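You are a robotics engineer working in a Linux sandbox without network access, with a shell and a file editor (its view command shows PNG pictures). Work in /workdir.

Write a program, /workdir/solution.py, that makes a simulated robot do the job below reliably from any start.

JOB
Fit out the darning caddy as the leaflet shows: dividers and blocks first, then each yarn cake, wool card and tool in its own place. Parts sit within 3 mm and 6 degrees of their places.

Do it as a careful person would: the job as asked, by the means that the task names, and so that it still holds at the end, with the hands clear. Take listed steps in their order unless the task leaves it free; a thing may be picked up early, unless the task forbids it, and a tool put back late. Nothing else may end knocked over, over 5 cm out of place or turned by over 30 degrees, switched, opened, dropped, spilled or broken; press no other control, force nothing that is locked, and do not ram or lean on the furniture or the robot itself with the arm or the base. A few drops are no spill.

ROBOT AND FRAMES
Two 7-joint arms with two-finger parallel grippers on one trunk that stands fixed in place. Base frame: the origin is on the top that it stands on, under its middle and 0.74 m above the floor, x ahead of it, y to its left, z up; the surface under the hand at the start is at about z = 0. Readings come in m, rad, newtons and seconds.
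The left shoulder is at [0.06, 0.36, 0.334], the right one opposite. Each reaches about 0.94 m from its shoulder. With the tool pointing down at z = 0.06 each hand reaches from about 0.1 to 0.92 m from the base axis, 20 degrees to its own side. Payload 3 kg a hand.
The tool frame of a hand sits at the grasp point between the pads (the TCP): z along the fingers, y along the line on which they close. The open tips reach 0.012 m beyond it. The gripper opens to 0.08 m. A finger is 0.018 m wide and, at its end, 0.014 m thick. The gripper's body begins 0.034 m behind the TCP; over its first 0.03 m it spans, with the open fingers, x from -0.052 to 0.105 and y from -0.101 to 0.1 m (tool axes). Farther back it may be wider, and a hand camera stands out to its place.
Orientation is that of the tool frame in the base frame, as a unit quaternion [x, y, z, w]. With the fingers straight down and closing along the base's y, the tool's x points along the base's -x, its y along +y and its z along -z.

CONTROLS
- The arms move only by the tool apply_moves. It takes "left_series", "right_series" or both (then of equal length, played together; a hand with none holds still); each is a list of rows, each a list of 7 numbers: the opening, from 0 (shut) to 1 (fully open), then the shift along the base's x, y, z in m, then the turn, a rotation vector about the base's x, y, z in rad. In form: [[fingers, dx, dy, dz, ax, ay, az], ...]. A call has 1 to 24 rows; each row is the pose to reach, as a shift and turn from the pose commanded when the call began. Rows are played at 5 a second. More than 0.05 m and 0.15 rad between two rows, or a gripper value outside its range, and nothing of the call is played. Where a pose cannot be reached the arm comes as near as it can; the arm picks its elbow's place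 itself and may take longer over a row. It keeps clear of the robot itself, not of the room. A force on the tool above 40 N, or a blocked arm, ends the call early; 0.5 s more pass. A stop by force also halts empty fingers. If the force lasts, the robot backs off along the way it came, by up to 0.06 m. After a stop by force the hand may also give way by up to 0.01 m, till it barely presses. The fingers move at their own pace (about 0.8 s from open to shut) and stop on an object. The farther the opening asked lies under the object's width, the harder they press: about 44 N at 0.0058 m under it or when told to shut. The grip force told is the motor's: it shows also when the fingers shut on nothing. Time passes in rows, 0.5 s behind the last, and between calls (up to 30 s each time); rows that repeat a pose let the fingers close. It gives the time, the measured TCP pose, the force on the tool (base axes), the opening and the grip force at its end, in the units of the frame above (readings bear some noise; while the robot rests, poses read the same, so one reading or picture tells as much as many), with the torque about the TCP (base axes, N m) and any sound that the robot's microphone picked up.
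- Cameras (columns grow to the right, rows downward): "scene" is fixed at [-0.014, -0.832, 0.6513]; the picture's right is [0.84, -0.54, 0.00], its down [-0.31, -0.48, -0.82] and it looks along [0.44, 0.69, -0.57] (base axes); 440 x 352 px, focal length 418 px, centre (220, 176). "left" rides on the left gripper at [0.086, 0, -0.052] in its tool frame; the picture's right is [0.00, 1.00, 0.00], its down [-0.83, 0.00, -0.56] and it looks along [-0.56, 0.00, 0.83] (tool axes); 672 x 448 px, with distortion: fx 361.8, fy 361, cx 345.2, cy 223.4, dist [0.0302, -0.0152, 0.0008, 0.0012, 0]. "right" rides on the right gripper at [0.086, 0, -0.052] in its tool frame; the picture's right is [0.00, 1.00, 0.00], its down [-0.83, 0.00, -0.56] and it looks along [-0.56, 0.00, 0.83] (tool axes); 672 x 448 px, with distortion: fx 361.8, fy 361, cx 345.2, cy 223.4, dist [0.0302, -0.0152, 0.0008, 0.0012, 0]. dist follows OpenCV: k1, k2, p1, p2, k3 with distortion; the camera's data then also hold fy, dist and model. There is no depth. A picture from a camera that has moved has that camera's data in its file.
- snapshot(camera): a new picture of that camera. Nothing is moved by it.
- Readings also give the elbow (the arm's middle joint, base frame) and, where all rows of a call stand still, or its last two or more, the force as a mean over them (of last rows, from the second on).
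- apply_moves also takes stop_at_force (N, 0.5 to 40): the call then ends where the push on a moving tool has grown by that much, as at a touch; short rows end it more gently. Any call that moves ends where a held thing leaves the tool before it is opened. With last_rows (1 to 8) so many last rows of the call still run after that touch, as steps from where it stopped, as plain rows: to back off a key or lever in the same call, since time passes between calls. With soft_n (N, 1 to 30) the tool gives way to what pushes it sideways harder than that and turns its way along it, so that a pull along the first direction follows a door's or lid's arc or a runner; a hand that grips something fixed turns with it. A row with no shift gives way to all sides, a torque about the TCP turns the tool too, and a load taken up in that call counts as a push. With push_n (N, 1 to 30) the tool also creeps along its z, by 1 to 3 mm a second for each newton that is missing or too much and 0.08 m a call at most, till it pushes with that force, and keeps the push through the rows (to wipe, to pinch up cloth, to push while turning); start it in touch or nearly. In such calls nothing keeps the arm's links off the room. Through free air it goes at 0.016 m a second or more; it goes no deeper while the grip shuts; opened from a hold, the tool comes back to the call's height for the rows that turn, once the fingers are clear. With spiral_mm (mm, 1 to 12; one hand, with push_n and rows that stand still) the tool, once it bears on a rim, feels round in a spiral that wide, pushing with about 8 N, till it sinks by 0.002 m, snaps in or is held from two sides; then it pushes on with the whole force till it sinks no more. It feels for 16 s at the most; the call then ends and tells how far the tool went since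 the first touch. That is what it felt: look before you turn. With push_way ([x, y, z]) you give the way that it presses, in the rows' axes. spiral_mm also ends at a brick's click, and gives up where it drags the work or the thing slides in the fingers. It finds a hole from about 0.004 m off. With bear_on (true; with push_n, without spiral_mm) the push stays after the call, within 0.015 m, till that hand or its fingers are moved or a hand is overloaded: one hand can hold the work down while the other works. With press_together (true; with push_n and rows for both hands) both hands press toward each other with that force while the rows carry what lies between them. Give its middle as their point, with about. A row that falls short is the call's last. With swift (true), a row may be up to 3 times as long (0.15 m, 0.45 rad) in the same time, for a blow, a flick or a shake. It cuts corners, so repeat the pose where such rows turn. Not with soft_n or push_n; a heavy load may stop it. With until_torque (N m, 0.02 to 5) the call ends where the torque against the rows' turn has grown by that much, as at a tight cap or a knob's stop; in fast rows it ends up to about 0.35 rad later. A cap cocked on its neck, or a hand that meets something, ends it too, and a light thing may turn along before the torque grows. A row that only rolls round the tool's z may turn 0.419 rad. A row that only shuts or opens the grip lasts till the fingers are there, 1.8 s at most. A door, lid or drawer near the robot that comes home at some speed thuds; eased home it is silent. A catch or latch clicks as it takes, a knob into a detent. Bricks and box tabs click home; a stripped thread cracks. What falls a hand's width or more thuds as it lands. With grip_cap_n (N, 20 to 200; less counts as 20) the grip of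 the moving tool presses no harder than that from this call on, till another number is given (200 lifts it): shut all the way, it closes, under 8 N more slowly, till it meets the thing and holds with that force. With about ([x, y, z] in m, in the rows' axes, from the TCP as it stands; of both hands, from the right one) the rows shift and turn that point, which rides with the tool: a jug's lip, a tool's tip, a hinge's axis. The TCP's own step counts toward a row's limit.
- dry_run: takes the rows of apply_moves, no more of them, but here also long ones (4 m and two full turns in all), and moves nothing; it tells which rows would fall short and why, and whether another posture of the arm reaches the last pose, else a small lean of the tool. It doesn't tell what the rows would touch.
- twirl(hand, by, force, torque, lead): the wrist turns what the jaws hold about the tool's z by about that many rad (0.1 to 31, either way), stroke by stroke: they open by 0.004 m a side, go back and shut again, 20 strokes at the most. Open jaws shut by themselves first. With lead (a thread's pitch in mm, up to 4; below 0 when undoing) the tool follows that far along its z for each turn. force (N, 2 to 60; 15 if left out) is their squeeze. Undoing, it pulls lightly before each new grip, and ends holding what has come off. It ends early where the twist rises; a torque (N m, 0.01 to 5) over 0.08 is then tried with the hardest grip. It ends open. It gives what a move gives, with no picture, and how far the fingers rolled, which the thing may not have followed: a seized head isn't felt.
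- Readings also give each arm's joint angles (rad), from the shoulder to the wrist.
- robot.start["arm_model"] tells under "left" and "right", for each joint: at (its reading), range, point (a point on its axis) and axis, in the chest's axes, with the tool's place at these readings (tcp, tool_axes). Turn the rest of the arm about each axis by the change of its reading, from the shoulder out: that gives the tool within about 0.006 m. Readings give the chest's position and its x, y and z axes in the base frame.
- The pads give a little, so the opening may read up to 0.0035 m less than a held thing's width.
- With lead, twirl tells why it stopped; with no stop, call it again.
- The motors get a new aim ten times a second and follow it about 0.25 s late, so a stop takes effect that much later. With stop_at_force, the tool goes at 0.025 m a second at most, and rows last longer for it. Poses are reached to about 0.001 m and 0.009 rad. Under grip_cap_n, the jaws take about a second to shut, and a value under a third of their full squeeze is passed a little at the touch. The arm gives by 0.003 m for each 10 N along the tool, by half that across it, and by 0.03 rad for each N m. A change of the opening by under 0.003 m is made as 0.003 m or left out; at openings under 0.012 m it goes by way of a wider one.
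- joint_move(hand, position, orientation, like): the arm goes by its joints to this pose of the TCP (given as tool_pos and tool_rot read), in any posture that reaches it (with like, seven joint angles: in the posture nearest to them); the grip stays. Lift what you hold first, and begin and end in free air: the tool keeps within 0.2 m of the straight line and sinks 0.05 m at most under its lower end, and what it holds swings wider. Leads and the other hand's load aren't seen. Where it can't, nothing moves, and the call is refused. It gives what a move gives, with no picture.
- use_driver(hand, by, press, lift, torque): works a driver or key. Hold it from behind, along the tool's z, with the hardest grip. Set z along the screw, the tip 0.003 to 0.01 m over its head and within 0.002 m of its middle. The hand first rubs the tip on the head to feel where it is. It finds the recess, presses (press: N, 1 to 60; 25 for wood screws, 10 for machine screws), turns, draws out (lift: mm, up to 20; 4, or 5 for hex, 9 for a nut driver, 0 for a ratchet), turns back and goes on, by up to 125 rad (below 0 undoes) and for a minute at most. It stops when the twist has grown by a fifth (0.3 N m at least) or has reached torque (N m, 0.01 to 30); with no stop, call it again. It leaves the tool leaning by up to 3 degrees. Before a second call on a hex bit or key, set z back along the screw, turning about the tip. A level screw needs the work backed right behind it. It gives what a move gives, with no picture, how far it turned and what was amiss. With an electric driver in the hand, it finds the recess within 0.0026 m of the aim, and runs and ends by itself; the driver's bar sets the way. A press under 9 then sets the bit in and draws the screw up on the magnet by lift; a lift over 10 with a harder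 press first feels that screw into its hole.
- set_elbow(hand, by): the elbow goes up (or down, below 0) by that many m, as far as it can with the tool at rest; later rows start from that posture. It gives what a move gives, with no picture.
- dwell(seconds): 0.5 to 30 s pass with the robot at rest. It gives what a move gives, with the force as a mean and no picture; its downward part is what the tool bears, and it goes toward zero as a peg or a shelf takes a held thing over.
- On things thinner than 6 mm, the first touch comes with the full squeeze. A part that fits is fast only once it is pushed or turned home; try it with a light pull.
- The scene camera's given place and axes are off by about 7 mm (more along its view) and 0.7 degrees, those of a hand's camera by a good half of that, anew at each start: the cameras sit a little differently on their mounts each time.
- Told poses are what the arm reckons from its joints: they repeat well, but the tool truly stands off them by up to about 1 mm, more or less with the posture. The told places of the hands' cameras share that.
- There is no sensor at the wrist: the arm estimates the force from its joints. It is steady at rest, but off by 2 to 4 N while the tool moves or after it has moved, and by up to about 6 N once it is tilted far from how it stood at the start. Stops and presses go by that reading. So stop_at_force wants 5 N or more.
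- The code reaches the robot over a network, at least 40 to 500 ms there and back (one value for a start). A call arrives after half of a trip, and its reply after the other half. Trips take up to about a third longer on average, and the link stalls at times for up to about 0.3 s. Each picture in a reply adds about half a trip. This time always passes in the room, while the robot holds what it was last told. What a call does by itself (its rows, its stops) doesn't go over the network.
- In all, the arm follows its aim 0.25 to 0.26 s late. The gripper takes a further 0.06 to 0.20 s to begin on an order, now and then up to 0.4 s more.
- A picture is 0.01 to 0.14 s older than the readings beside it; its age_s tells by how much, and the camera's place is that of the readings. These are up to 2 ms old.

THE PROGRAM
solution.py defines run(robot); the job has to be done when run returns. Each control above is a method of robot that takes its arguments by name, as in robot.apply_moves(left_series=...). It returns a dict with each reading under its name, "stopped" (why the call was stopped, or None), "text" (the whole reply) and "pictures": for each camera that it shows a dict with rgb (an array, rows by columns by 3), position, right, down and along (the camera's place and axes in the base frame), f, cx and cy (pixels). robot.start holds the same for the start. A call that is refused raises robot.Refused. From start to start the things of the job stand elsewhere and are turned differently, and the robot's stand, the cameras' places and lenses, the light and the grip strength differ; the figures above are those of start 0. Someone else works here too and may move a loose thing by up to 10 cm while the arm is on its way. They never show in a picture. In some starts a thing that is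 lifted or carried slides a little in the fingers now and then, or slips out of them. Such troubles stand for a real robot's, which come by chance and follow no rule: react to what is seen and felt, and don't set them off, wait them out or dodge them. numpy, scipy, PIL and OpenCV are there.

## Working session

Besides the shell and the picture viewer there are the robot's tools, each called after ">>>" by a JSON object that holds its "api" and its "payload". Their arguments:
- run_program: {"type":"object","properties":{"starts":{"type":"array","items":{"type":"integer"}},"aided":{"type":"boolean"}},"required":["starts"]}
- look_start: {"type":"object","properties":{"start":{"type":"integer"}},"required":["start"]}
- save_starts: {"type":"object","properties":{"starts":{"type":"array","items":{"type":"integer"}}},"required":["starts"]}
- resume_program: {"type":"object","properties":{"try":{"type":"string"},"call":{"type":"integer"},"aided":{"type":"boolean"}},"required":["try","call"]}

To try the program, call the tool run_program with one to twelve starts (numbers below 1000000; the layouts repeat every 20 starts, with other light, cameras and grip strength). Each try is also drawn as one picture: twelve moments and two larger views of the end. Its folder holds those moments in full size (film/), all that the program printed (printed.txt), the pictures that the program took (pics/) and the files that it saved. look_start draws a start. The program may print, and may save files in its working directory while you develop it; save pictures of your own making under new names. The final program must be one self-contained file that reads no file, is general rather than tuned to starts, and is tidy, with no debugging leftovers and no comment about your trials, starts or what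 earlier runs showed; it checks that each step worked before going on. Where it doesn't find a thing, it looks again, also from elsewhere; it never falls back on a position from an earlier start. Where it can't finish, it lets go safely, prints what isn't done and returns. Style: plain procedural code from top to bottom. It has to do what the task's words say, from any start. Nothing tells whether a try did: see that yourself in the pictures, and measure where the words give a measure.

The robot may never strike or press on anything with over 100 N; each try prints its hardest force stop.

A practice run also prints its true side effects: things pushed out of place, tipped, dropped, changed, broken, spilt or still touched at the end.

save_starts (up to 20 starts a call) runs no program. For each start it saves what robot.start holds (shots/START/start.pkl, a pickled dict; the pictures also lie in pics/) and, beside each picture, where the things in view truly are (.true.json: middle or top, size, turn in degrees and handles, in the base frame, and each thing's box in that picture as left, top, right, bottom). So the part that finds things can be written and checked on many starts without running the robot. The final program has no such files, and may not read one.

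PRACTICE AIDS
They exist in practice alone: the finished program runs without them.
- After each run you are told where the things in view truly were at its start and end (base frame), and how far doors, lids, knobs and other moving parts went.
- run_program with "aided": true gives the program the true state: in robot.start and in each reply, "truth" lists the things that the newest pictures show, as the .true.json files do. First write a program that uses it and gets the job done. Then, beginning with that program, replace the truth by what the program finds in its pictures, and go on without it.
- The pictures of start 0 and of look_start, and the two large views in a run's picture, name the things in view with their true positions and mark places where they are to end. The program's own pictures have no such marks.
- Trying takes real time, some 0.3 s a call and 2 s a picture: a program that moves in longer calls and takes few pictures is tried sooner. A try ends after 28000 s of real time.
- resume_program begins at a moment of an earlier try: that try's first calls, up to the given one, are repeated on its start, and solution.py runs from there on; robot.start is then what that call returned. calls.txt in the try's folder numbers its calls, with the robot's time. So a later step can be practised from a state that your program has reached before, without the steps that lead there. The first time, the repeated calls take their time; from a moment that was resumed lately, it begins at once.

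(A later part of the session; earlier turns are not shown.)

View /workdir/v/a.png

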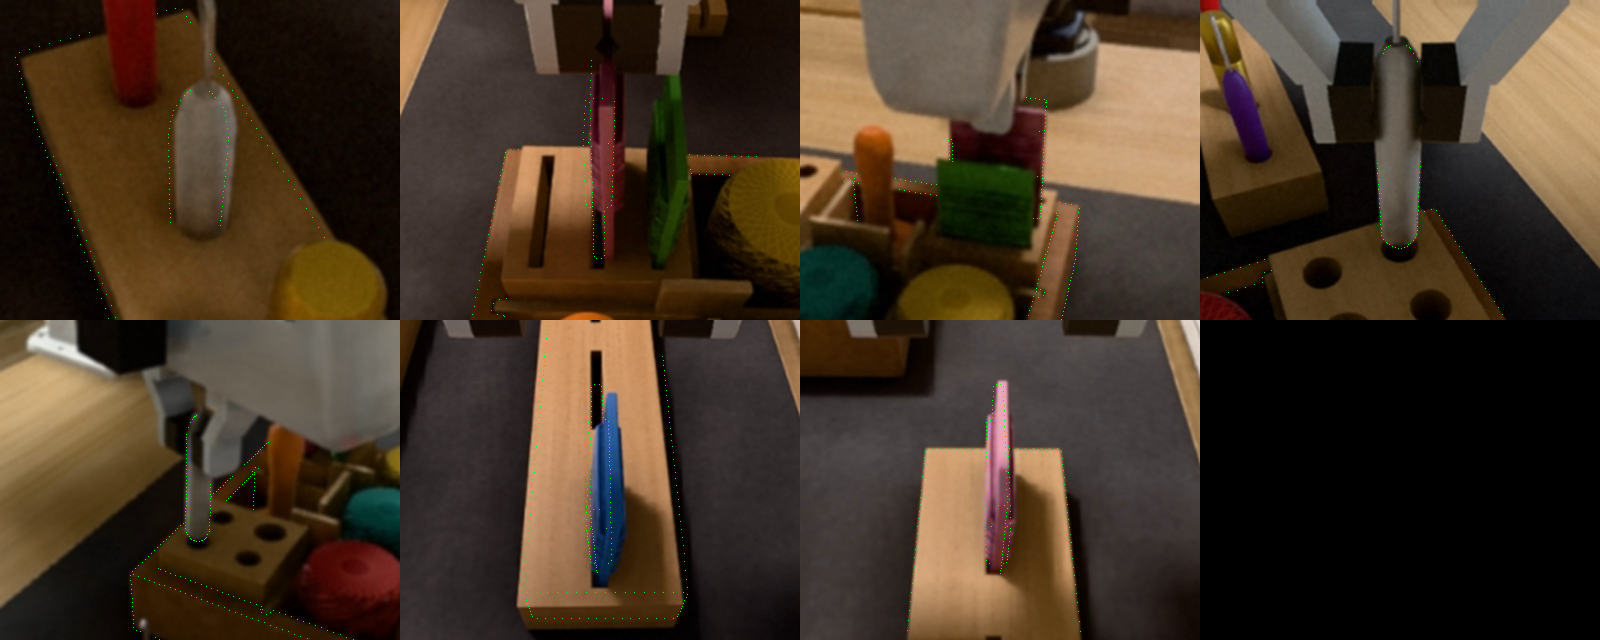

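```bash
cd /workdir && ls && wc -l src/*.py && cat src/p1_shapes.py
```

```text
_all.py
build.py
c1.py
c2.py
cal4.pkl
cal4b.pkl
collect.py
ds.py
ed.py
exlib.txt
keep.pkl
lib.py
lim2.py
m1.py
m2.py
m3.py
m4.py
m5.py
meas.py
mont.py
pics
runs
shots
solution.py
src
start0
sv.py
t1.py
t2.py
t3.py
t4.py
tr.py
v
   76 src/dev.py
  293 src/p1_shapes.py
  501 src/p2_vision.py
  234 src/p3_motion.py
  156 src/p4_survey.py
  450 src/p5_job.py
 1710 total
"""Fit out the darning caddy as its leaflet shows.

The parts are found by fitting their shapes to the pictures of the two hand cameras. One hand
carries a part while the other watches it from the side, and each part is checked in its place
before the next is fetched. Lengths are in mm, angles in degrees, poses are 4 x 4 matrices.
"""
import itertools

import cv2
import numpy as np
from scipy import ndimage
from scipy.spatial.transform import Rotation


# ---------------------------------------------------------------- poses

def pose(shift=(0, 0, 0), turn=(0, 0, 0)):
    """The pose with this shift and this rotation vector."""
    result = np.eye(4)
    result[:3, :3] = cv2.Rodrigues(np.radians(np.array(turn, float)))[0]
    result[:3, 3] = shift
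    return result


def spun(angle):
    return pose(turn=(0, 0, angle))


def raised(frame, height):
    return pose((0, 0, height)) @ frame


def turned(frame, turn, pivot):
    """The pose after a turn about a point, both given in the base frame."""
    return pose(pivot, turn) @ pose(-np.asarray(pivot)) @ frame


def inverse(frame):
    return np.linalg.inv(frame)


def carry(frame, points):
    return np.asarray(points, float) @ frame[:3, :3].T + frame[:3, 3]


def turn_of(frame):
    return Rotation.from_matrix(frame[:3, :3]).as_rotvec(degrees=True)


def length(vector):
    return np.linalg.norm(vector, axis=-1)


def unit(vector):
    return vector / np.maximum(length(vector), 1e-9)[..., None]


def angle_between(first, second):
    return np.degrees(np.arccos(np.clip(unit(first) @ unit(second), -1, 1)))


def bearing(vector):
    return np.degrees(np.arctan2(vector[1], vector[0]))


def heading(angle):
    return np.array([np.cos(np.radians(angle)), np.sin(np.radians(angle)), 0.0])


def wrapped(angle):
    return (angle + 180) % 360 - 180


def spaced(low, high, step):
    """Evenly spread values that keep half a step away from both ends."""
    count = max(1, int(round((high - low) / step)))
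    return low + (np.arange(count) + 0.5) * (high - low) / count


def lattice(*axes):
    return np.stack(np.meshgrid(*axes, indexing="ij"), -1).reshape(-1, len(axes)).astype(float)


# ---------------------------------------------------------------- shapes
# A shape holds samples of its edges and of its skin, and the solids that hide what is behind
# them. An edge sample is a row of: point, direction, the normals of its two faces, the widths
# of these faces, and whether it shows only as an outline.

UP = np.array([0.0, 0.0, 1.0])


def box(x, y, z):
    """The low and high corner of a box; a single number stands for the span from -it to it."""
    return np.array([(-span, span) if np.isscalar(span) else span for span in (x, y, z)], float).T


def within(points, boxes):
    result = np.zeros(len(points), bool)
    for low, high in boxes:
        result |= np.all((points > low) & (points < high), axis=1)
    return result


def edge_rows(points, along, normal1, normal2, width1, width2, outline_only):
    rows = np.empty((len(points), 15))
    rows[:, 0:3], rows[:, 3:6], rows[:, 6:9], rows[:, 9:12] = points, along, normal1, normal2
    rows[:, 12], rows[:, 13], rows[:, 14] = width1, width2, outline_only
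    return rows


def box_skin(boxes, step):
    """Points and normals on the faces of boxes."""
    rows = []
    for corners, axis, side in itertools.product(boxes, range(3), (0, 1)):
        points = lattice(*[[corners[side, i]] if i == axis else spaced(*corners[:, i], step)
                           for i in range(3)])
        normals = np.tile(np.eye(3)[axis] * (2 * side - 1), (len(points), 1))
        rows.append(np.hstack([points, normals]))
    return np.vstack(rows)


def sawn_shape(boxes, cuts=(), holes=(), step=3.0):
    """A shape made of boxes, less the cuts, with round holes (x, y, z, radius) in its top."""
    def solid(points):
        return within(points, boxes) & ~within(points, cuts)

    edges = []
    for corners, axis in itertools.product([*boxes, *cuts], range(3)):
        points = lattice(*[spaced(*corners[:, i], step) + 0.01 if i == axis else corners[:, i]
                           for i in range(3)])
        along, first, second = np.roll(np.eye(3), -axis, axis=0)
        quarters = [(a * first, b * second) for a in (-1, 1) for b in (-1, 1)]
        filled = [solid(points + 0.1 * (a + b)) for a, b in quarters]
        for (a, b), full in zip(quarters, filled):
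            found = points[full & (np.sum(filled, axis=0) == 1)]
            widths = [np.cumprod([solid(found + 0.1 * inward + (reach - 0.5) * across)
                                  & ~solid(found - 0.1 * inward + (reach - 0.5) * across)
                                  for reach in range(1, 25)], axis=0).sum(axis=0)
                      for inward, across in ((a, b), (b, a))]
            edges.append(edge_rows(found, along, -a, -b, *widths, False))
    skin = box_skin(boxes, step)
    skin = skin[~solid(skin[:, :3] + 0.1 * skin[:, 3:]) & solid(skin[:, :3] - 0.1 * skin[:, 3:])]
    for x, y, z, radius in holes:
        outward = np.array([heading(angle) for angle in spaced(0, 360, 115 / radius)])
        edges.append(edge_rows((x, y, z) + radius * outward, np.cross(UP, outward), UP, -outward,
                               6, 20, False))
        skin = skin[length(skin[:, :3] - (x, y, z)) > radius]
    solids = [(corners.mean(axis=0), np.ptp(corners, axis=0) / 2, False) for corners in boxes]
    return finished_shape(np.vstack(edges), skin, solids)


def lathe_shape(profile, cylinders, step=3.0):
    """A round shape from its profile (radius, z), listed from the foot's middle to the top's."""
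    profile = np.array(profile, float)
    runs = np.diff(profile, axis=0)
    slopes = unit(runs)

    def swept(angles, radial, axial):
        return np.array([radial * heading(angle) + axial * UP for angle in angles])

    edges, skin = [], []
    facets = np.arange(0, 360, 7.5)
    for start, run, (dr, dz) in zip(profile, runs, slopes):
        for share in spaced(0, 1, step / length(run)):
            radius, z = start + share * run
            ring = spaced(0, 360, np.degrees(step / max(radius, 2)))
            skin.append(np.hstack([swept(ring, radius, z), swept(ring, dz, -dr)]))
            if abs(dz) > 0.01:
                edges.append(edge_rows(swept(facets, radius, z), swept(facets, dr, dz),
                                       swept(facets - 3.75, dz, -dr), swept(facets + 3.75, dz, -dr),
                                       20, 20, True))
    for (radius, z), (dr1, dz1), (dr2, dz2) in zip(profile[1:], slopes, slopes[1:]):
        if dr1 * dz2 - dz1 * dr2 > 0.15:
            ring = spaced(0, 360, np.degrees(min(step, radius / 4) / radius))
            edges.append(edge_rows(swept(ring, radius, z), swept(ring + 90, 1, 0),
                                   swept(ring, dz1, -dr1), swept(ring, dz2, -dr2), 20, 20, True))
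    solids = [(UP * (low + high) / 2, np.array([radius, radius, (high - low) / 2]), True)
              for radius, low, high in cylinders]
    return finished_shape(np.vstack(edges), np.vstack(skin), solids)


def finished_shape(edges, skin, solids):
    cloud = np.vstack([skin[:, :3], edges[edges[:, 14] == 0, :3]])
    ends = np.array([middle + sign * half for middle, half, _ in solids for sign in (-1, 1)])
    middle = (ends.min(axis=0) + ends.max(axis=0)) / 2
    return {"edges": edges, "skin": skin, "solids": solids, "cloud": cloud, "middle": middle,
            "half": np.ptp(ends, axis=0) / 2}


# ---------------------------------------------------------------- the kit
# Each shape has its origin in the middle of its foot. The caddy's x points from its label to
# its back; dividers and cards have their faces across y.

BOARD_TOP = 9.0
CADDY_FLOOR, CADDY_RIM, BLOCK_TOP = 8.0, 38.0, 44.0
HOLE_DEPTH, SLOT_DEPTH = 26.0, 20.0
HOLES = {"gold": (14, 13), "red": (14, -13), "purple": (-14, 13), "white": (-14, -13)}
SLOTS = {"green": 19, "pink": 0, "blue": -19}

SHAPES = {
    "board": sawn_shape([box(178.5, 447.5, (0, BOARD_TOP))], step=8),
    "leaflet": sawn_shape([box((0, 323), 210, (-3, 0))], step=8),
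    "basket": sawn_shape([box(139.5, 128.5, (0, 70))], step=8),
    "caddy": sawn_shape(
        [box(72, 98, (0, CADDY_FLOOR))]
        + [box(x, 98, (CADDY_FLOOR, CADDY_RIM)) for x in ((-72, -62), (62, 72))]
        + [box(62, y, (CADDY_FLOOR, CADDY_RIM)) for y in ((-98, -88), (88, 98))],
        [box(2.6, y, (CADDY_FLOOR, CADDY_RIM)) for y in ((-92, -88), (88, 92))]
        + [box(x, (y - 2.6, y + 2.6), (CADDY_FLOOR, CADDY_RIM))
           for x in ((-66, -62), (62, 66)) for y in (-30, 30)]),
    "rack": sawn_shape([box(52, 55, (0, 16))]),
    "stand": sawn_shape([box(26, 92.5, (0, 26))]),
    "long divider": sawn_shape([box(91.5, 2, (0, 30)), box(20, 2, (30, 52))],
                               [box((x - 2.6, x + 2.6), 2, (15, 30)) for x in (-30, 30)], step=2.5),
    "short divider": sawn_shape([box(65.5, 2, (0, 30)), box(12.5, 2, (30, 50))],
                                [box(2.6, 2, (0, 15))], step=2.5),
    "slotted block": sawn_shape([box(29, 27, (0, BLOCK_TOP))],
                                [box((x - 2.25, x + 2.25), 22.8, (BLOCK_TOP - SLOT_DEPTH, BLOCK_TOP))
                                 for x in SLOTS.values()], step=2.5),
    "drilled block": sawn_shape([box(29, 27, (0, BLOCK_TOP))],
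                                holes=[(x, y, BLOCK_TOP, 8.55 if colour == "gold" else 6.5)
                                       for colour, (x, y) in HOLES.items()], step=2.5),
    "cake": lathe_shape([(0, 0), (22.5, 0), (24.5, 4), (24.5, 44), (22.5, 48), (0, 48)],
                        [(24.5, 0, 48)]),
    "mushroom": lathe_shape([(0, 0), (10, 0.3), (18, 2.3), (23, 5), (25, 8), (24.5, 10.5), (21.5, 13), (12, 17),
                             (8.2, 23), (7.5, 35), (7.9, 48), (9.6, 68), (9.4, 75), (7, 81.5), (3.5, 84), (0, 84)],
                            [(20, 0, 4), (25, 4, 13), (8.5, 13, 84)]),
    "card": sawn_shape([box(22, 1.5, (0, 62)), box(20, 3.3, (24, 48))], step=2),
    "tool": lathe_shape([(0, 0), (4.2, 0), (6, 3.5), (6, 56), (5, 62), (3, 66), (0, 66)],
                        [(6, 0, 64), (1.5, 64, 90)], step=2),
    "needle case": lathe_shape([(0, 0), (6.1, 0), (7.9, 3.5), (7.9, 48), (8.2, 50), (8.2, 70),
                                (6.5, 73), (0, 73)], [(8, 0, 73)], step=2),
}
SHAPES["tool"]["cloud"] = np.vstack([SHAPES["tool"]["cloud"], lattice([-1.5, 1.5], [-1.5, 1.5], range(66, 91, 3))])

# The leaflet's steps: name, kind, colour, what takes the part, and its pose in that.
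STEPS = [
    ("long divider", "long divider", "wood", "caddy", pose((0, 0, CADDY_FLOOR), (0, 0, 90))),
    ("left short divider", "short divider", "wood", "caddy", pose((0, 30, CADDY_FLOOR))),
    ("right short divider", "short divider", "wood", "caddy", pose((0, -30, CADDY_FLOOR))),
    ("slotted block", "slotted block", "wood", "caddy", pose((-32, 60, CADDY_FLOOR))),
    ("drilled block", "drilled block", "wood", "caddy", pose((-32, -60, CADDY_FLOOR))),
    *[(f"{colour} cake", "cake", colour, "caddy", pose((32, y, CADDY_FLOOR)))
      for colour, y in (("teal", 0), ("red", -60), ("yellow", 60))],
    ("mushroom", "mushroom", "orange", "caddy", pose((-32, 0, CADDY_FLOOR))),
    *[(f"{colour} card", "card", colour, "slotted block", pose((x, 0, BLOCK_TOP - SLOT_DEPTH), (0, 0, 90)))
      for colour, x in SLOTS.items()],
    *[(name, kind, colour, "drilled block", pose((*HOLES[colour], BLOCK_TOP - HOLE_DEPTH)))
      for name, kind, colour in (("latch hook", "tool", "white"), ("crochet hook", "tool", "purple"),
                                 ("loom pick", "tool", "red"), ("needle case", "needle case", "gold"))],
]
FIXTURES = [("board", "board", "dark"), ("leaflet", "leaflet", "white"), ("basket", "basket", "canvas"),
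            ("caddy", "caddy", "wood"), ("rack", "rack", "wood"), ("first stand", "stand", "wood"),
            ("second stand", "stand", "wood")]
ROUND = ("cake", "mushroom", "tool", "needle case")
FLAT = ("long divider", "short divider", "card")
IN_STANDS = (*FLAT, "tool", "needle case")
KIND = {entry[0]: entry[1] for entry in FIXTURES + STEPS}
COLOUR = {entry[0]: entry[2] for entry in FIXTURES + STEPS}
SEAT = {step[0]: step[3:] for step in STEPS}

WORLD = {}      # name -> pose of each thing that has been found
HANDS = {}      # "left" and "right" -> what is known of that hand
PLACED = []     # the parts that have been seen in their places
MISSES = []     # the plans that did not work out


def shape_of(name):
    return SHAPES[KIND[name]]


def middle_of(name):
    return carry(WORLD[name], shape_of(name)["middle"])


def homes_of(name):
    """The stands in which a part may wait."""
    return [home for home in ("rack", "first stand", "second stand")
            if KIND[name] in IN_STANDS and home in WORLD and (home == "rack") == ("divider" in name)]


def holder_of(name):
    return next((side for side, hand in HANDS.items() if hand["holds"] == name), None)


def hand_boxes(opening):
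    """Fingers, body, camera and wrist in the tool frame."""
    boxes = [box(19, 101, (-60, -34)), box(32, 101, (-105, -60)), box((-53, -19), 16, (-88, -42)),
             box((62, 106), 18, (-76, -34)), box((19, 80), 8, (-102, -60)), box(58, 58, (-270, -105))]
    for side in (-1, 1):
        for x, y, z in ((9, (0, 14), (-6, 12)), (10, (7, 19), (-14, -6)), (11, (11, 25), (-34, -14))):
            boxes.append(box(x, sorted(side * (opening / 2 + np.array(y))), z))
    return boxes
```

```bash
cd /workdir && cat src/p2_vision.py
```

```text
# ---------------------------------------------------------------- pictures

# For each colour: its hue and how far that may stray, the span of its saturation, and its least chroma.
HUES = {"wood": (31, 14, 0.18, 2, 0.05), "canvas": (43, 7, 0.15, 2, 0.05), "orange": (28, 7, 0.7, 2, 0.28),
        "yellow": (46, 6, 0.52, 2, 0.13), "gold": (39, 6, 0.66, 2, 0.2), "red": (1, 14, 0.54, 2, 0.09),
        "pink": (338, 33, 0.2, 0.56, 0.08), "purple": (283, 28, 0.35, 2, 0.07), "blue": (217, 15, 0.38, 2, 0.09),
        "teal": (179, 18, 0.42, 2, 0.05), "green": (108, 42, 0.33, 2, 0.07), "shaded pink": (342, 13, 0.3, 0.82, 0.07)}
RANDOM = np.random.default_rng(0)


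def told_camera(picture):
    frame = pose(1000 * np.array(picture["position"]))
    axes = np.column_stack([picture["right"], picture["down"], picture["along"]])
    frame[:3, :3] = Rotation.from_matrix(axes).as_matrix()
    return frame


def make_view(side, picture):
    """A picture freed of its distortion, with its camera and the hands that may be in its way."""
    lens = np.array([[picture["f"], 0, picture["cx"]], [0, picture["fy"], picture["cy"]], [0, 0, 1]])
    rgb = picture["rgb"].astype(np.float32)
    maps = cv2.initUndistortRectifyMap(lens, np.array(picture["dist"]), None, lens, rgb.shape[1::-1],
                                       cv2.CV_32FC1)
    rgb = cv2.remap(rgb, *maps, cv2.INTER_CUBIC, borderMode=cv2.BORDER_REPLICATE)
    told = told_camera(picture)
    own = hand_solids(told @ inverse(HANDS[side]["mount"]), HANDS[side]["opening"], 1.5, "fingers")
    others = [solid for other, hand in HANDS.items() if other != side
              for solid in hand_solids(hand["tool"], hand["opening"], 1.5)]
    return {"side": side, "rgb": cv2.GaussianBlur(np.clip(rgb, 0, 255), (0, 0), 0.7), "lens": lens,
            "told": told, "error": np.eye(4), "hands": own + others, "colours": {}}


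def camera_of(view):
    return view["told"] @ HANDS[view["side"]]["fix"] @ view["error"]


def project(view, points):
    """Pixels and depths of points."""
    local = carry(inverse(camera_of(view)), points) @ view["lens"].T
    depth = np.maximum(local[..., 2], 1)
    return local[..., :2] / depth[..., None], depth


def framed(view, pixels, margin=5):
    return np.all((pixels > margin) & (pixels < np.array(view["rgb"].shape[1::-1]) - margin), axis=-1)


def sample(image, pixels, method=cv2.INTER_LINEAR):
    return cv2.remap(image, pixels.astype(np.float32), None, method, borderMode=cv2.BORDER_REPLICATE)


def ramp(values, low, high):
    return np.clip((values - low) / (high - low), 0, 1)


def colour_map(view, colour):
    """How well each pixel agrees with a colour, from 0 to 1."""
    if colour not in view["colours"]:
        balanced = cv2.GaussianBlur(view["rgb"], (0, 0), 0.6) * HANDS[view["side"]]["gains"] / 255
        hue, saturation, value = cv2.split(cv2.cvtColor(balanced.astype(np.float32), cv2.COLOR_RGB2HSV))
        if colour == "dark":
            result = ramp(saturation * value, 0.12, 0.07) * ramp(value, 0.6, 0.45)
        elif colour == "white":
            result = ramp(saturation, 0.36, 0.22) * ramp(value, 0.3, 0.42)
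        else:
            middle, stray, least, most, chroma = HUES[colour]
            result = (ramp(np.abs(wrapped(hue - middle)), 1.3 * stray, 0.7 * stray)
                      * ramp(saturation, least - 0.06, least + 0.06) * ramp(saturation, most + 0.06, most - 0.06)
                      * ramp(saturation * value, 0.7 * chroma, 1.2 * chroma))
        if f"shaded {colour}" in HUES:
            result = np.maximum(result, colour_map(view, f"shaded {colour}"))
        view["colours"][colour] = result.astype(np.float32)
    return view["colours"][colour]


# ---------------------------------------------------------------- what hides what

def solids_of(name, frame=None):
    frame = WORLD[name] if frame is None else frame
    return [(frame @ pose(middle), half, is_round) for middle, half, is_round in shape_of(name)["solids"]]


def hand_solids(tool, opening, margin=0.0, part="all"):
    boxes = hand_boxes(opening)[-6 if part == "fingers" else 0:]
    return [(tool @ pose(corners.mean(axis=0)), np.ptp(corners, axis=0) / 2 + margin, False)
            for corners in boxes]


def crossings(eye, points, solid):
    """How far along the way from the eye to each point the solid begins and ends, from 0 to 1."""
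    frame, half, is_round = solid
    start = (eye - frame[:3, 3]) @ frame[:3, :3]
    run = (points - eye) @ frame[:3, :3] + 1e-9
    first, second = (-half - start) / run, (half - start) / run
    near, far = np.minimum(first, second).max(axis=1), np.maximum(first, second).min(axis=1)
    if is_round:
        square = np.sum(run[:, :2] ** 2, axis=1)
        closest = -(run[:, :2] @ start[:2]) / square
        chord = np.sqrt(np.maximum(closest ** 2 - (start[:2] @ start[:2] - half[0] ** 2) / square, 0))
        near, far = np.maximum(near, closest - chord), np.minimum(far, closest + chord)
    return np.maximum(near, 0), far


def in_sight(eye, points, name, hands):
    """Which points of a thing neither its own parts, nor other things, nor the hands hide."""
    clear = np.ones(len(points), bool)
    if len(points) == 0:
        return clear
    distance = length(points - eye)
    axis = unit(points.mean(axis=0) - eye)
    cone = np.arccos(np.clip(unit(points - eye) @ axis, -1, 1).min())
    solids = [(solid, other == name) for other in WORLD for solid in solids_of(other)]
    for solid, own in solids + [(solid, False) for solid in hands]:
        toward, size = solid[0][:3, 3] - eye, length(solid[1])
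        if np.radians(angle_between(toward, axis)) - np.arcsin(min(1, size / length(toward))) < cone:
            near, far = crossings(eye, points, solid)
            blocked = (np.minimum(far, 1) - near) * distance > (0.2 if own else 1.0)
            clear &= ~(blocked & ((far < 1 - 0.5 / distance) | (not own)))
    return clear


# ---------------------------------------------------------------- fitting shapes to edges

def seen_edges(view, name):
    """The edge samples of a thing that a view should show, or None."""
    frame, edges = WORLD[name], shape_of(name)["edges"]
    eye = camera_of(view)[:3, 3]
    sight = carry(inverse(frame), eye) - edges[:, :3]
    facing = np.einsum("nij,nj->ni", edges[:, 6:12].reshape(-1, 2, 3), unit(sight))
    widths = np.where(facing > 0, edges[:, 12:14] * facing * view["lens"][0, 0] / length(sight)[:, None], 99)
    widths = widths.min(axis=1)
    outline = (facing[:, 0] > 0) != (facing[:, 1] > 0)
    crease = (facing > 0).all(axis=1) & (edges[:, 14] == 0) & (widths > 2.5)
    points = carry(frame, edges[:, :3])
    pixels, depth = project(view, points)
    steep = np.abs(np.sum(unit(sight) * edges[:, 3:6], axis=1)) < 0.97
    keep = np.flatnonzero((outline | crease) & steep & framed(view, pixels) & (depth > 40))
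    keep = keep[in_sight(eye, points[keep], name, view["hands"])]
    if len(keep) < 4:
        return None
    edges, points, pixels, depth = edges[keep], points[keep], pixels[keep], depth[keep]
    along = unit(project(view, points + 0.1 * edges[:, 3:6] @ frame[:3, :3].T)[0] - pixels)
    across = along[:, ::-1] * (-1, 1)
    lens = view["lens"] @ camera_of(view)[:3, :3].T
    pull = (across @ lens[:2] - np.sum(across * pixels, axis=1)[:, None] * lens[2]) / depth[:, None]
    outward = (edges[:, 6:9] + edges[:, 9:12]) @ frame[:3, :3].T
    sign = np.where(np.sum(pull * outward, axis=1) < 0, -1, 1)[:, None]
    blurred = outline[keep] & (edges[:, 14] == 0) & (widths[keep] > 0.6) & (widths[keep] < 2.5)
    return {"points": points, "pixels": pixels, "along": along, "across": sign * across, "pull": sign * pull,
            "outline": outline[keep], "weight": np.where(blurred, 0.3, 1.0)}


def edge_profiles(view, name, seen, reach):
    """Offsets across the edges in pixels, the contrast there, and how well the colours fit an edge."""
    offsets = np.arange(-reach - 2, reach + 2.25, 0.5)
    line = seen["pixels"][:, None] + offsets[:, None] * seen["across"][:, None]
    rgb = np.mean([sample(view["rgb"], line + shift * seen["along"][:, None], cv2.INTER_CUBIC)
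                   for shift in (-1.2, 0, 1.2)], axis=0)
    contrast = length(rgb[:, 5:-3] - rgb[:, 3:-5])
    agrees = sample(colour_map(view, COLOUR[name]), line)
    inside, outside = agrees[:, :-8], agrees[:, 8:]
    if COLOUR[name] == "wood":
        fits = 0.3 + 0.7 * np.where(seen["outline"][:, None], inside, np.maximum(inside, outside))
    else:
        fits = np.where(seen["outline"][:, None], 0.15 + 0.85 * ramp(inside - outside, 0, 0.6),
                        0.5 * np.minimum(inside, outside))
    return offsets[4:-4], contrast, fits


def edge_evidence(contrast, fits):
    """High only on the crests of the contrast."""
    crest = contrast / (ndimage.maximum_filter1d(contrast, 7, axis=1) + 0.5)
    return fits * crest ** 2 * contrast ** 2 / (contrast ** 2 + 25)


def edge_offsets(view, name, seen, reach):
    """Where the picture shows each edge, and how far that can be trusted."""
    offsets, contrast, fits = edge_profiles(view, name, seen, reach)
    before, at, after = contrast[:, :-2], contrast[:, 1:-1], contrast[:, 2:]
    merit = ((at >= before) & (at > after)) * np.sqrt(at) * fits[:, 1:-1]
    best = np.arange(len(at)), np.argmax(merit * np.exp(-1.4 * (offsets[1:-1] / reach) ** 2), axis=1)
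    shift = 0.25 * (before - after)[best] / np.minimum((before - 2 * at + after)[best], -1e-6)
    trust = (merit[best] > 0) * ramp(at[best], 2.5, 14) * fits[:, 1:-1][best] * seen["weight"]
    return offsets[1:-1][best[1]] + np.clip(shift, -0.3, 0.3), trust


def leverage(seen, frame):
    """How many pixels each edge moves for each mm and degree that it moves in a frame."""
    moment = np.cross(seen["points"] - frame[:3, 3], seen["pull"]) * np.pi / 180
    return np.hstack([seen["pull"] @ frame[:3, :3], moment @ frame[:3, :3]])


def carrier_of(part):
    """The caddy, block or stand in which a part sits, if any."""
    if part in PLACED:
        return SEAT[part][0]
    if part in WORLD and not holder_of(part) and WORLD[part][2, 2] > 0.97:
        return next((home for home in homes_of(part) if distances(WORLD[part][None, :3, 3], solids_of(home)) < 0), None)
    return None


def with_riders(name):
    """A thing and all that sits in it."""
    carries = name not in SEAT or "block" in name
    return [name] + [rider for part in SEAT if carries and carrier_of(part) == name for rider in with_riders(part)]


def frame_of(name):
    """The frame in which a thing's play is given: the tool's if it is held, else level at its middle."""
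    if holder_of(name):
        return HANDS[holder_of(name)]["tool"]
    return pose(middle_of(name)) @ spun(bearing(WORLD[name][:3, 0]))


def nudge(name, frame, change):
    motion = frame @ pose(change[:3], change[3:]) @ inverse(frame)
    for rider in with_riders(name):
        WORLD[rider] = motion @ WORLD[rider]


def rough_fit(views, name, play):
    """Breed poses within the play from those that match best, and keep the very best."""
    frame, total, play = frame_of(name), np.zeros(6), np.array(play, float)
    for share in (1, 0.3):
        tables = []
        for view, rider in itertools.product(views, with_riders(name)):
            seen = seen_edges(view, rider)
            if seen:
                seen = {key: value[::1 + len(value) // 200] for key, value in seen.items()}
                levers = leverage(seen, frame)
                spread = np.sqrt(np.mean(np.sum((levers * play * share) ** 2, axis=1)))
                reach = int(np.clip(3.5 * spread, 4, 70))
                evidence = edge_evidence(*edge_profiles(view, rider, seen, reach)[1:]) * seen["weight"][:, None]
                evidence = ndimage.gaussian_filter1d(evidence, max(1, spread / 3), axis=1)
                evidence[:, [0, -1]] = 0
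                tables.append((levers, reach, evidence))
        if not tables:
            return
        best = np.zeros((1, 6))
        for _ in range(9):
            jumps = RANDOM.normal(size=(250, 6)) * (RANDOM.random((250, 6)) < 0.45)
            jumps *= play * share * RANDOM.choice((0.15, 0.4, 1, 1.5), (250, 1))
            trials = np.vstack([best, RANDOM.choice(best, 250) + jumps])
            merit = sum(evidence[np.arange(len(evidence)),
                                 np.clip(2 * (trials @ levers.T + reach) + 0.5, 0, 4 * reach).astype(int)].sum(axis=1)
                        for levers, reach, evidence in tables)
            merit = merit * np.exp(-0.02 * np.sum(((total + trials) / play) ** 2, axis=1))
            best = trials[np.argsort(-merit)[:15]]
        nudge(name, frame, best[0])
        total += best[0]


def fit(views, plays, exact=("left", "right"), reaches=(4, 3, 2, 2), calibrate=False):
    """Fit the poses of things, each within its play, and the small errors of the views together.

    The views of the sides named as exact stay as they are. Calibrating also fits the cameras' mounts.
    """
    views_play = (0.4, 0.4, 0.4, 0.07, 0.07, 0.07) if calibrate else (1, 1, 1, 0.15, 0.15, 0.15)
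    sigmas = {**plays, **{index: views_play for index, view in enumerate(views) if view["side"] not in exact},
              **{view["side"]: (4, 4, 4, 0.5, 0.5, 0.5) for view in views if calibrate}}
    columns = {key: slice(6 * index, 6 * index + 6) for index, key in enumerate(sigmas)}
    stiffness = 6 / np.concatenate(list(sigmas.values())) ** 2
    frames = {name: frame_of(name) for name in plays}
    names = dict.fromkeys(rider for name in plays for rider in with_riders(name))
    total = np.zeros(len(stiffness))
    for key in columns.keys() - plays.keys():
        error = HANDS[key]["fix"] if key in HANDS else views[key]["error"]
        total[columns[key]] = *error[:3, 3], *turn_of(error)
    riders = {name: with_riders(name) for name in plays}
    for reach in reaches:
        rows, offsets, trusts = [np.zeros((0, len(total)))], [[]], [[]]
        for (index, view), name in itertools.product(enumerate(views), names):
            seen = seen_edges(view, name)
            if seen:
                row = np.zeros((len(seen["points"]), len(total)))
                for key in columns.keys() & {index, view["side"]}:
                    row[:, columns[key]] = -leverage(seen, camera_of(view))
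                for key in plays:
                    if name in riders[key]:
                        row[:, columns[key]] = leverage(seen, frames[key])
                offset, trust = edge_offsets(view, name, seen, reach)
                rows, offsets, trusts = rows + [row], offsets + [offset], trusts + [trust]
        rows, offsets, trusts = np.vstack(rows), np.concatenate(offsets), np.concatenate(trusts)
        change = np.zeros(len(total))
        for tolerance in np.geomspace(reach / 2, max(0.45, reach / 7), 6):
            weighted = rows.T * (trusts / (1 + ((offsets - rows @ change) / tolerance) ** 2))
            change = np.linalg.solve(weighted @ rows + np.diag(stiffness), weighted @ offsets - stiffness * total)
        total += change
        for key, span in columns.items():
            step = pose(*change[span].reshape(2, 3))
            if key in plays:
                nudge(key, frames[key], change[span])
            elif key in HANDS:
                HANDS[key]["fix"] = HANDS[key]["fix"] @ step
            else:
                views[key]["error"] = views[key]["error"] @ step


def align_view(view, name, play):
    """Blame on the view, not on the thing, what keeps the two from agreeing."""
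    known, before = dict(WORLD), camera_of(view)
    rough_fit([view], name, play)
    fit([view], {name: play})
    view["error"] = view["error"] @ inverse(before) @ known[name] @ inverse(WORLD[name]) @ before
    WORLD.update(known)


def seen_skin(view, name):
    """The pixels at which a view should show the surface of a thing."""
    skin = shape_of(name)["skin"]
    skin = skin[::1 + len(skin) // 500]
    eye, points = camera_of(view)[:3, 3], carry(WORLD[name], skin[:, :3])
    pixels, depth = project(view, points)
    facing = np.sum(unit(eye - points) * (skin[:, 3:] @ WORLD[name][:3, :3].T), axis=1) > 0.3
    keep = np.flatnonzero(facing & framed(view, pixels) & (depth > 40))
    return pixels[keep[in_sight(eye, points[keep], name, view["hands"])]]


def balance_colours(views, side):
    """Take out a camera's colour cast, going by the paper of the leaflet."""
    views = [view for view in views if view["side"] == side]
    colours = np.vstack([np.zeros((0, 3))] + [sample(view["rgb"], pixels[None])[0] for view in views
                                              for pixels in [seen_skin(view, "leaflet")] if len(pixels)])
    colours = colours[(colours.max(axis=1) < 250) & (colours.min(axis=1) > 0.65 * colours.max(axis=1) + 10)]
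    if len(colours) > 15:
        HANDS[side]["gains"] = 1 / np.median(colours / colours.mean(axis=1, keepdims=True), axis=0)
    for view in views:
        view["colours"].clear()


def support(views, name):
    """How well the views bear out a thing in its pose, from 0 to 1."""
    edges, skin = [np.zeros(8)], [np.zeros(2)]
    for view in views:
        seen, pixels = seen_edges(view, name), seen_skin(view, name)
        if seen and len(pixels):
            evidence = edge_evidence(*edge_profiles(view, name, seen, 3)[1:])[:, 4:9].max(axis=1)
            edges.append(evidence if COLOUR[name] == "wood" else evidence[seen["outline"]])
            skin.append(sample(colour_map(view, COLOUR[name]), pixels[None])[0])
    return np.concatenate(edges).mean() * min(1, 1.3 * np.concatenate(skin).mean())


# ---------------------------------------------------------------- searching

CELL = 3.0      # mm for each pixel of the maps that are searched
SURE = 0.25     # the support from which a thing counts as seen


def edge_field(view):
    """Edge strength with twice the edge's direction in the base frame as its phase, and where it counts."""
    if "field" not in view:
        slope = cv2.Sobel(view["rgb"], -1, 1, 0, scale=0.125) + 1j * cv2.Sobel(view["rgb"], -1, 0, 1, scale=0.125)
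        field = np.sum(slope ** 2, axis=2)
        camera = camera_of(view)
        field = np.conj(field) * np.exp(2j * np.radians(bearing(camera[:3, 0]))) / (np.abs(field) + 60)
        free = np.ones(field.shape, np.float32)
        for frame, half, _ in view["hands"]:
            pixels, depth = project(view, carry(frame, half * lattice(*[(-1, 1)] * 3)))
            if depth.min() > 10:
                cv2.fillConvexPoly(free, cv2.convexHull(pixels.astype(np.int32)), 0)
        field = cv2.GaussianBlur(np.dstack([field.real, field.imag]).astype(np.float32), (0, 0), 2)
        view["field"] = np.dstack([field * free[..., None], free])
    return view["field"]


def level_map(views, colour, corner, size, height):
    """Edges and colour that the views show, on average, in a level plane."""
    total = np.zeros((*size, 4), np.float32)
    plane = np.array([[0, CELL, corner[0]], [CELL, 0, corner[1]], [0, 0, height], [0, 0, 1]])
    for view in views:
        field = edge_field(view)
        image = np.dstack([field, colour_map(view, colour) * field[..., 2]])
        total += cv2.warpPerspective(image, view["lens"] @ inverse(camera_of(view))[:3] @ plane,
                                     tuple(size[::-1]), flags=cv2.INTER_LINEAR | cv2.WARP_INVERSE_MAP)
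    total /= np.maximum(total[..., 2:3], 1)
    return [np.ascontiguousarray(total[..., index]) for index in (0, 1, 3)]


def likely_poses(views, name, rests, middle, span, count):
    """The poses near a point in which a thing, resting in one of the given ways, matches best."""
    shape = shape_of(name)
    rim = int(length(shape["half"]) / CELL) + 4
    inner = (2 * np.asarray(span) / CELL).astype(int) + 1
    corner, levels = np.asarray(middle)[:2] - span, {}

    def window(point):
        level = round(point[2] / 4)
        if level not in levels:
            levels[level] = level_map(views, COLOUR[name], corner - rim * CELL, inner + 2 * rim, 4 * level)
        x, y = np.rint(point[:2] / CELL).astype(int) + rim
        return [image[x:x + inner[0], y:y + inner[1]] for image in levels[level]]

    best, chosen = np.full(inner, -1.0), np.zeros(inner, int)
    for index, rest in enumerate(rests):
        edges, skin = shape["edges"], shape["skin"]
        rises = edges[:, 6:12].reshape(-1, 2, 3) @ rest[2, :3]
        edges = edges[(rises.max(axis=1) > 0.05) & ((rises.min(axis=1) < 0.05) | (edges[:, 14] == 0))
                      & (carry(rest, edges[:, :3])[:, 2] < 130)]
        skin = skin[(skin[:, 3:] @ rest[2, :3] > -0.1) & (carry(rest, skin[:, :3])[:, 2] < 130)]
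        edges, skin = (rows[RANDOM.permutation(len(rows))[:most]] for rows, most in ((edges, 140), (skin, 50)))
        lines, fill = np.zeros(inner, np.float32), np.zeros(inner, np.float32)
        for point, along in zip(carry(rest, edges[:, :3]), edges[:, 3:6] @ rest[:3, :3].T):
            real, imaginary, _ = window(point)
            lines -= np.float32(along[0] ** 2 - along[1] ** 2) * real + np.float32(2 * along[0] * along[1]) * imaginary
        for point in carry(rest, skin[:, :3]):
            fill += window(point)[2]
        merit = (lines / len(edges) + 0.03) * fill / len(skin)
        if COLOUR[name] != "wood":
            radius = length(carry(rest, shape["cloud"])[:, :2]).max() + 2 * CELL
            ring = [window(carry(rest, shape["middle"]) + radius * heading(angle))[2] for angle in range(0, 360, 30)]
            merit += 0.3 * (fill / len(skin) - np.mean(ring, axis=0))
        chosen[merit > best] = index
        best = np.maximum(best, merit)
    peaks = np.argwhere((best == ndimage.maximum_filter(best, 7)) & (best > max(0.02, 0.3 * best.max())))
    peaks = peaks[np.argsort(-best[tuple(peaks.T)])]
    poses = (pose((*(corner + CELL * peak), 0)) @ rests[chosen[tuple(peak)]] for peak in peaks)
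    return list(itertools.islice((frame for frame in poses if plausible(name, frame)), count))


def plausible(name, frame):
    """The upper half of a thing lies in no other thing, and a slim part stands only where something holds it."""
    if homes_of(name) and frame[2, 2] > 0.9:
        props = [solid for prop in (*homes_of(name), SEAT[name][0]) if prop in WORLD for solid in solids_of(prop)]
        if distances(frame[None, :3, 3], props)[0] > 3:
            return False
        asides = [carry(inverse(WORLD[home]), frame[:3, 3]) for home in homes_of(name) if home != "rack"]
        if any(5 < abs(x) < 30 and abs(y) < 96 for x, y, _ in asides):
            return False
    points = carry(frame, shape_of(name)["cloud"][::5])
    points = points[points[:, 2] >= np.median(points[:, 2])]
    rooms = [solids_of(other) if name in SEAT else [(WORLD[other] @ pose(shape["middle"]), shape["half"], False)]
             for other in WORLD if other not in (name, "board") for shape in [shape_of(other)]]
    return name == "board" or not any(np.mean(distances(points, solids) < 0.5) > 0.2 for solids in rooms)


def distances(points, solids):
    """From each point to the nearest of the solids; below 0 inside."""
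    result = np.full(points.shape[:-1], 1e3)
    for frame, half, is_round in solids:
        local = np.abs((points - frame[:3, 3]) @ frame[:3, :3])
        if is_round:
            local[..., 0], local[..., 1] = length(local[..., :2]), 0
        beyond = local - half
        result = np.minimum(result, length(np.maximum(beyond, 0)) + np.minimum(beyond.max(axis=-1), 0))
    return result


def resting(name, tilts, floors, yaws=None):
    """The poses over the origin in which a thing lies on a floor, tipped by one of the tilts."""
    shape, rests = shape_of(name), []
    for tilt, floor in itertools.product(tilts, floors):
        tipped = pose(turn=tilt) @ pose(-shape["middle"])
        tipped = raised(tipped, floor - carry(tipped, shape["cloud"])[:, 2].min())
        step = np.clip(300 / length(carry(tipped, shape["cloud"])[:, :2]).max(), 3, 15)
        if KIND[name] in ROUND and not any(tilt):
            turns = [0]
        else:
            turns = np.arange(0, 360, step) if any(tilt) else np.arange(-90, 90, step)
        rests += [spun(yaw) @ tipped for yaw in (turns if yaws is None else yaws)]
    return rests


def refine(views, name, play):
    rough_fit(views, name, play)
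    fit(views, {name: play})
    return support(views, name)


def best_of(views, name, frames, play):
    """Refine each of the poses and keep the best; gives its support."""
    results = []
    for frame in frames:
        WORLD[name] = frame
        results.append((refine(views, name, play) * plausible(name, WORLD[name]), WORLD[name]))
    score, WORLD[name] = max(results, key=lambda result: result[0])
    return score


def locate(views, name, families, middle, span, play, least):
    """Search round a point for a thing that rests in one of the families of poses.

    Tells whether it was found; if not, the world model stays as it was.
    """
    before = {rider: WORLD.pop(rider) for rider in with_riders(name) if rider in WORLD}
    placed, PLACED[:] = PLACED[:], [part for part in PLACED if part not in before]
    frames = [frame for rests in families for frame in likely_poses(views, name, rests, middle, span, 3)]
    score = best_of(views, name, frames, play) if frames else 0
    if score and KIND[name] in ("drilled block", "cake"):
        turns = [turned(WORLD[name], yaw * UP, middle_of(name)) for yaw in (0, 90, 180, 270)]
        score = best_of(views, name, turns, np.multiply(play, 0.6))
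    found, PLACED[:] = WORLD.pop(name, None), placed
    WORLD.update(before)
    if score < least:
        return False
    if name == "caddy" and name in before and found[:3, 0] @ before[name][:3, 0] < 0:
        found = found @ spun(180)
    WORLD.update({rider: found @ inverse(before[name]) @ frame for rider, frame in before.items()})
    WORLD[name] = found
    return True
```

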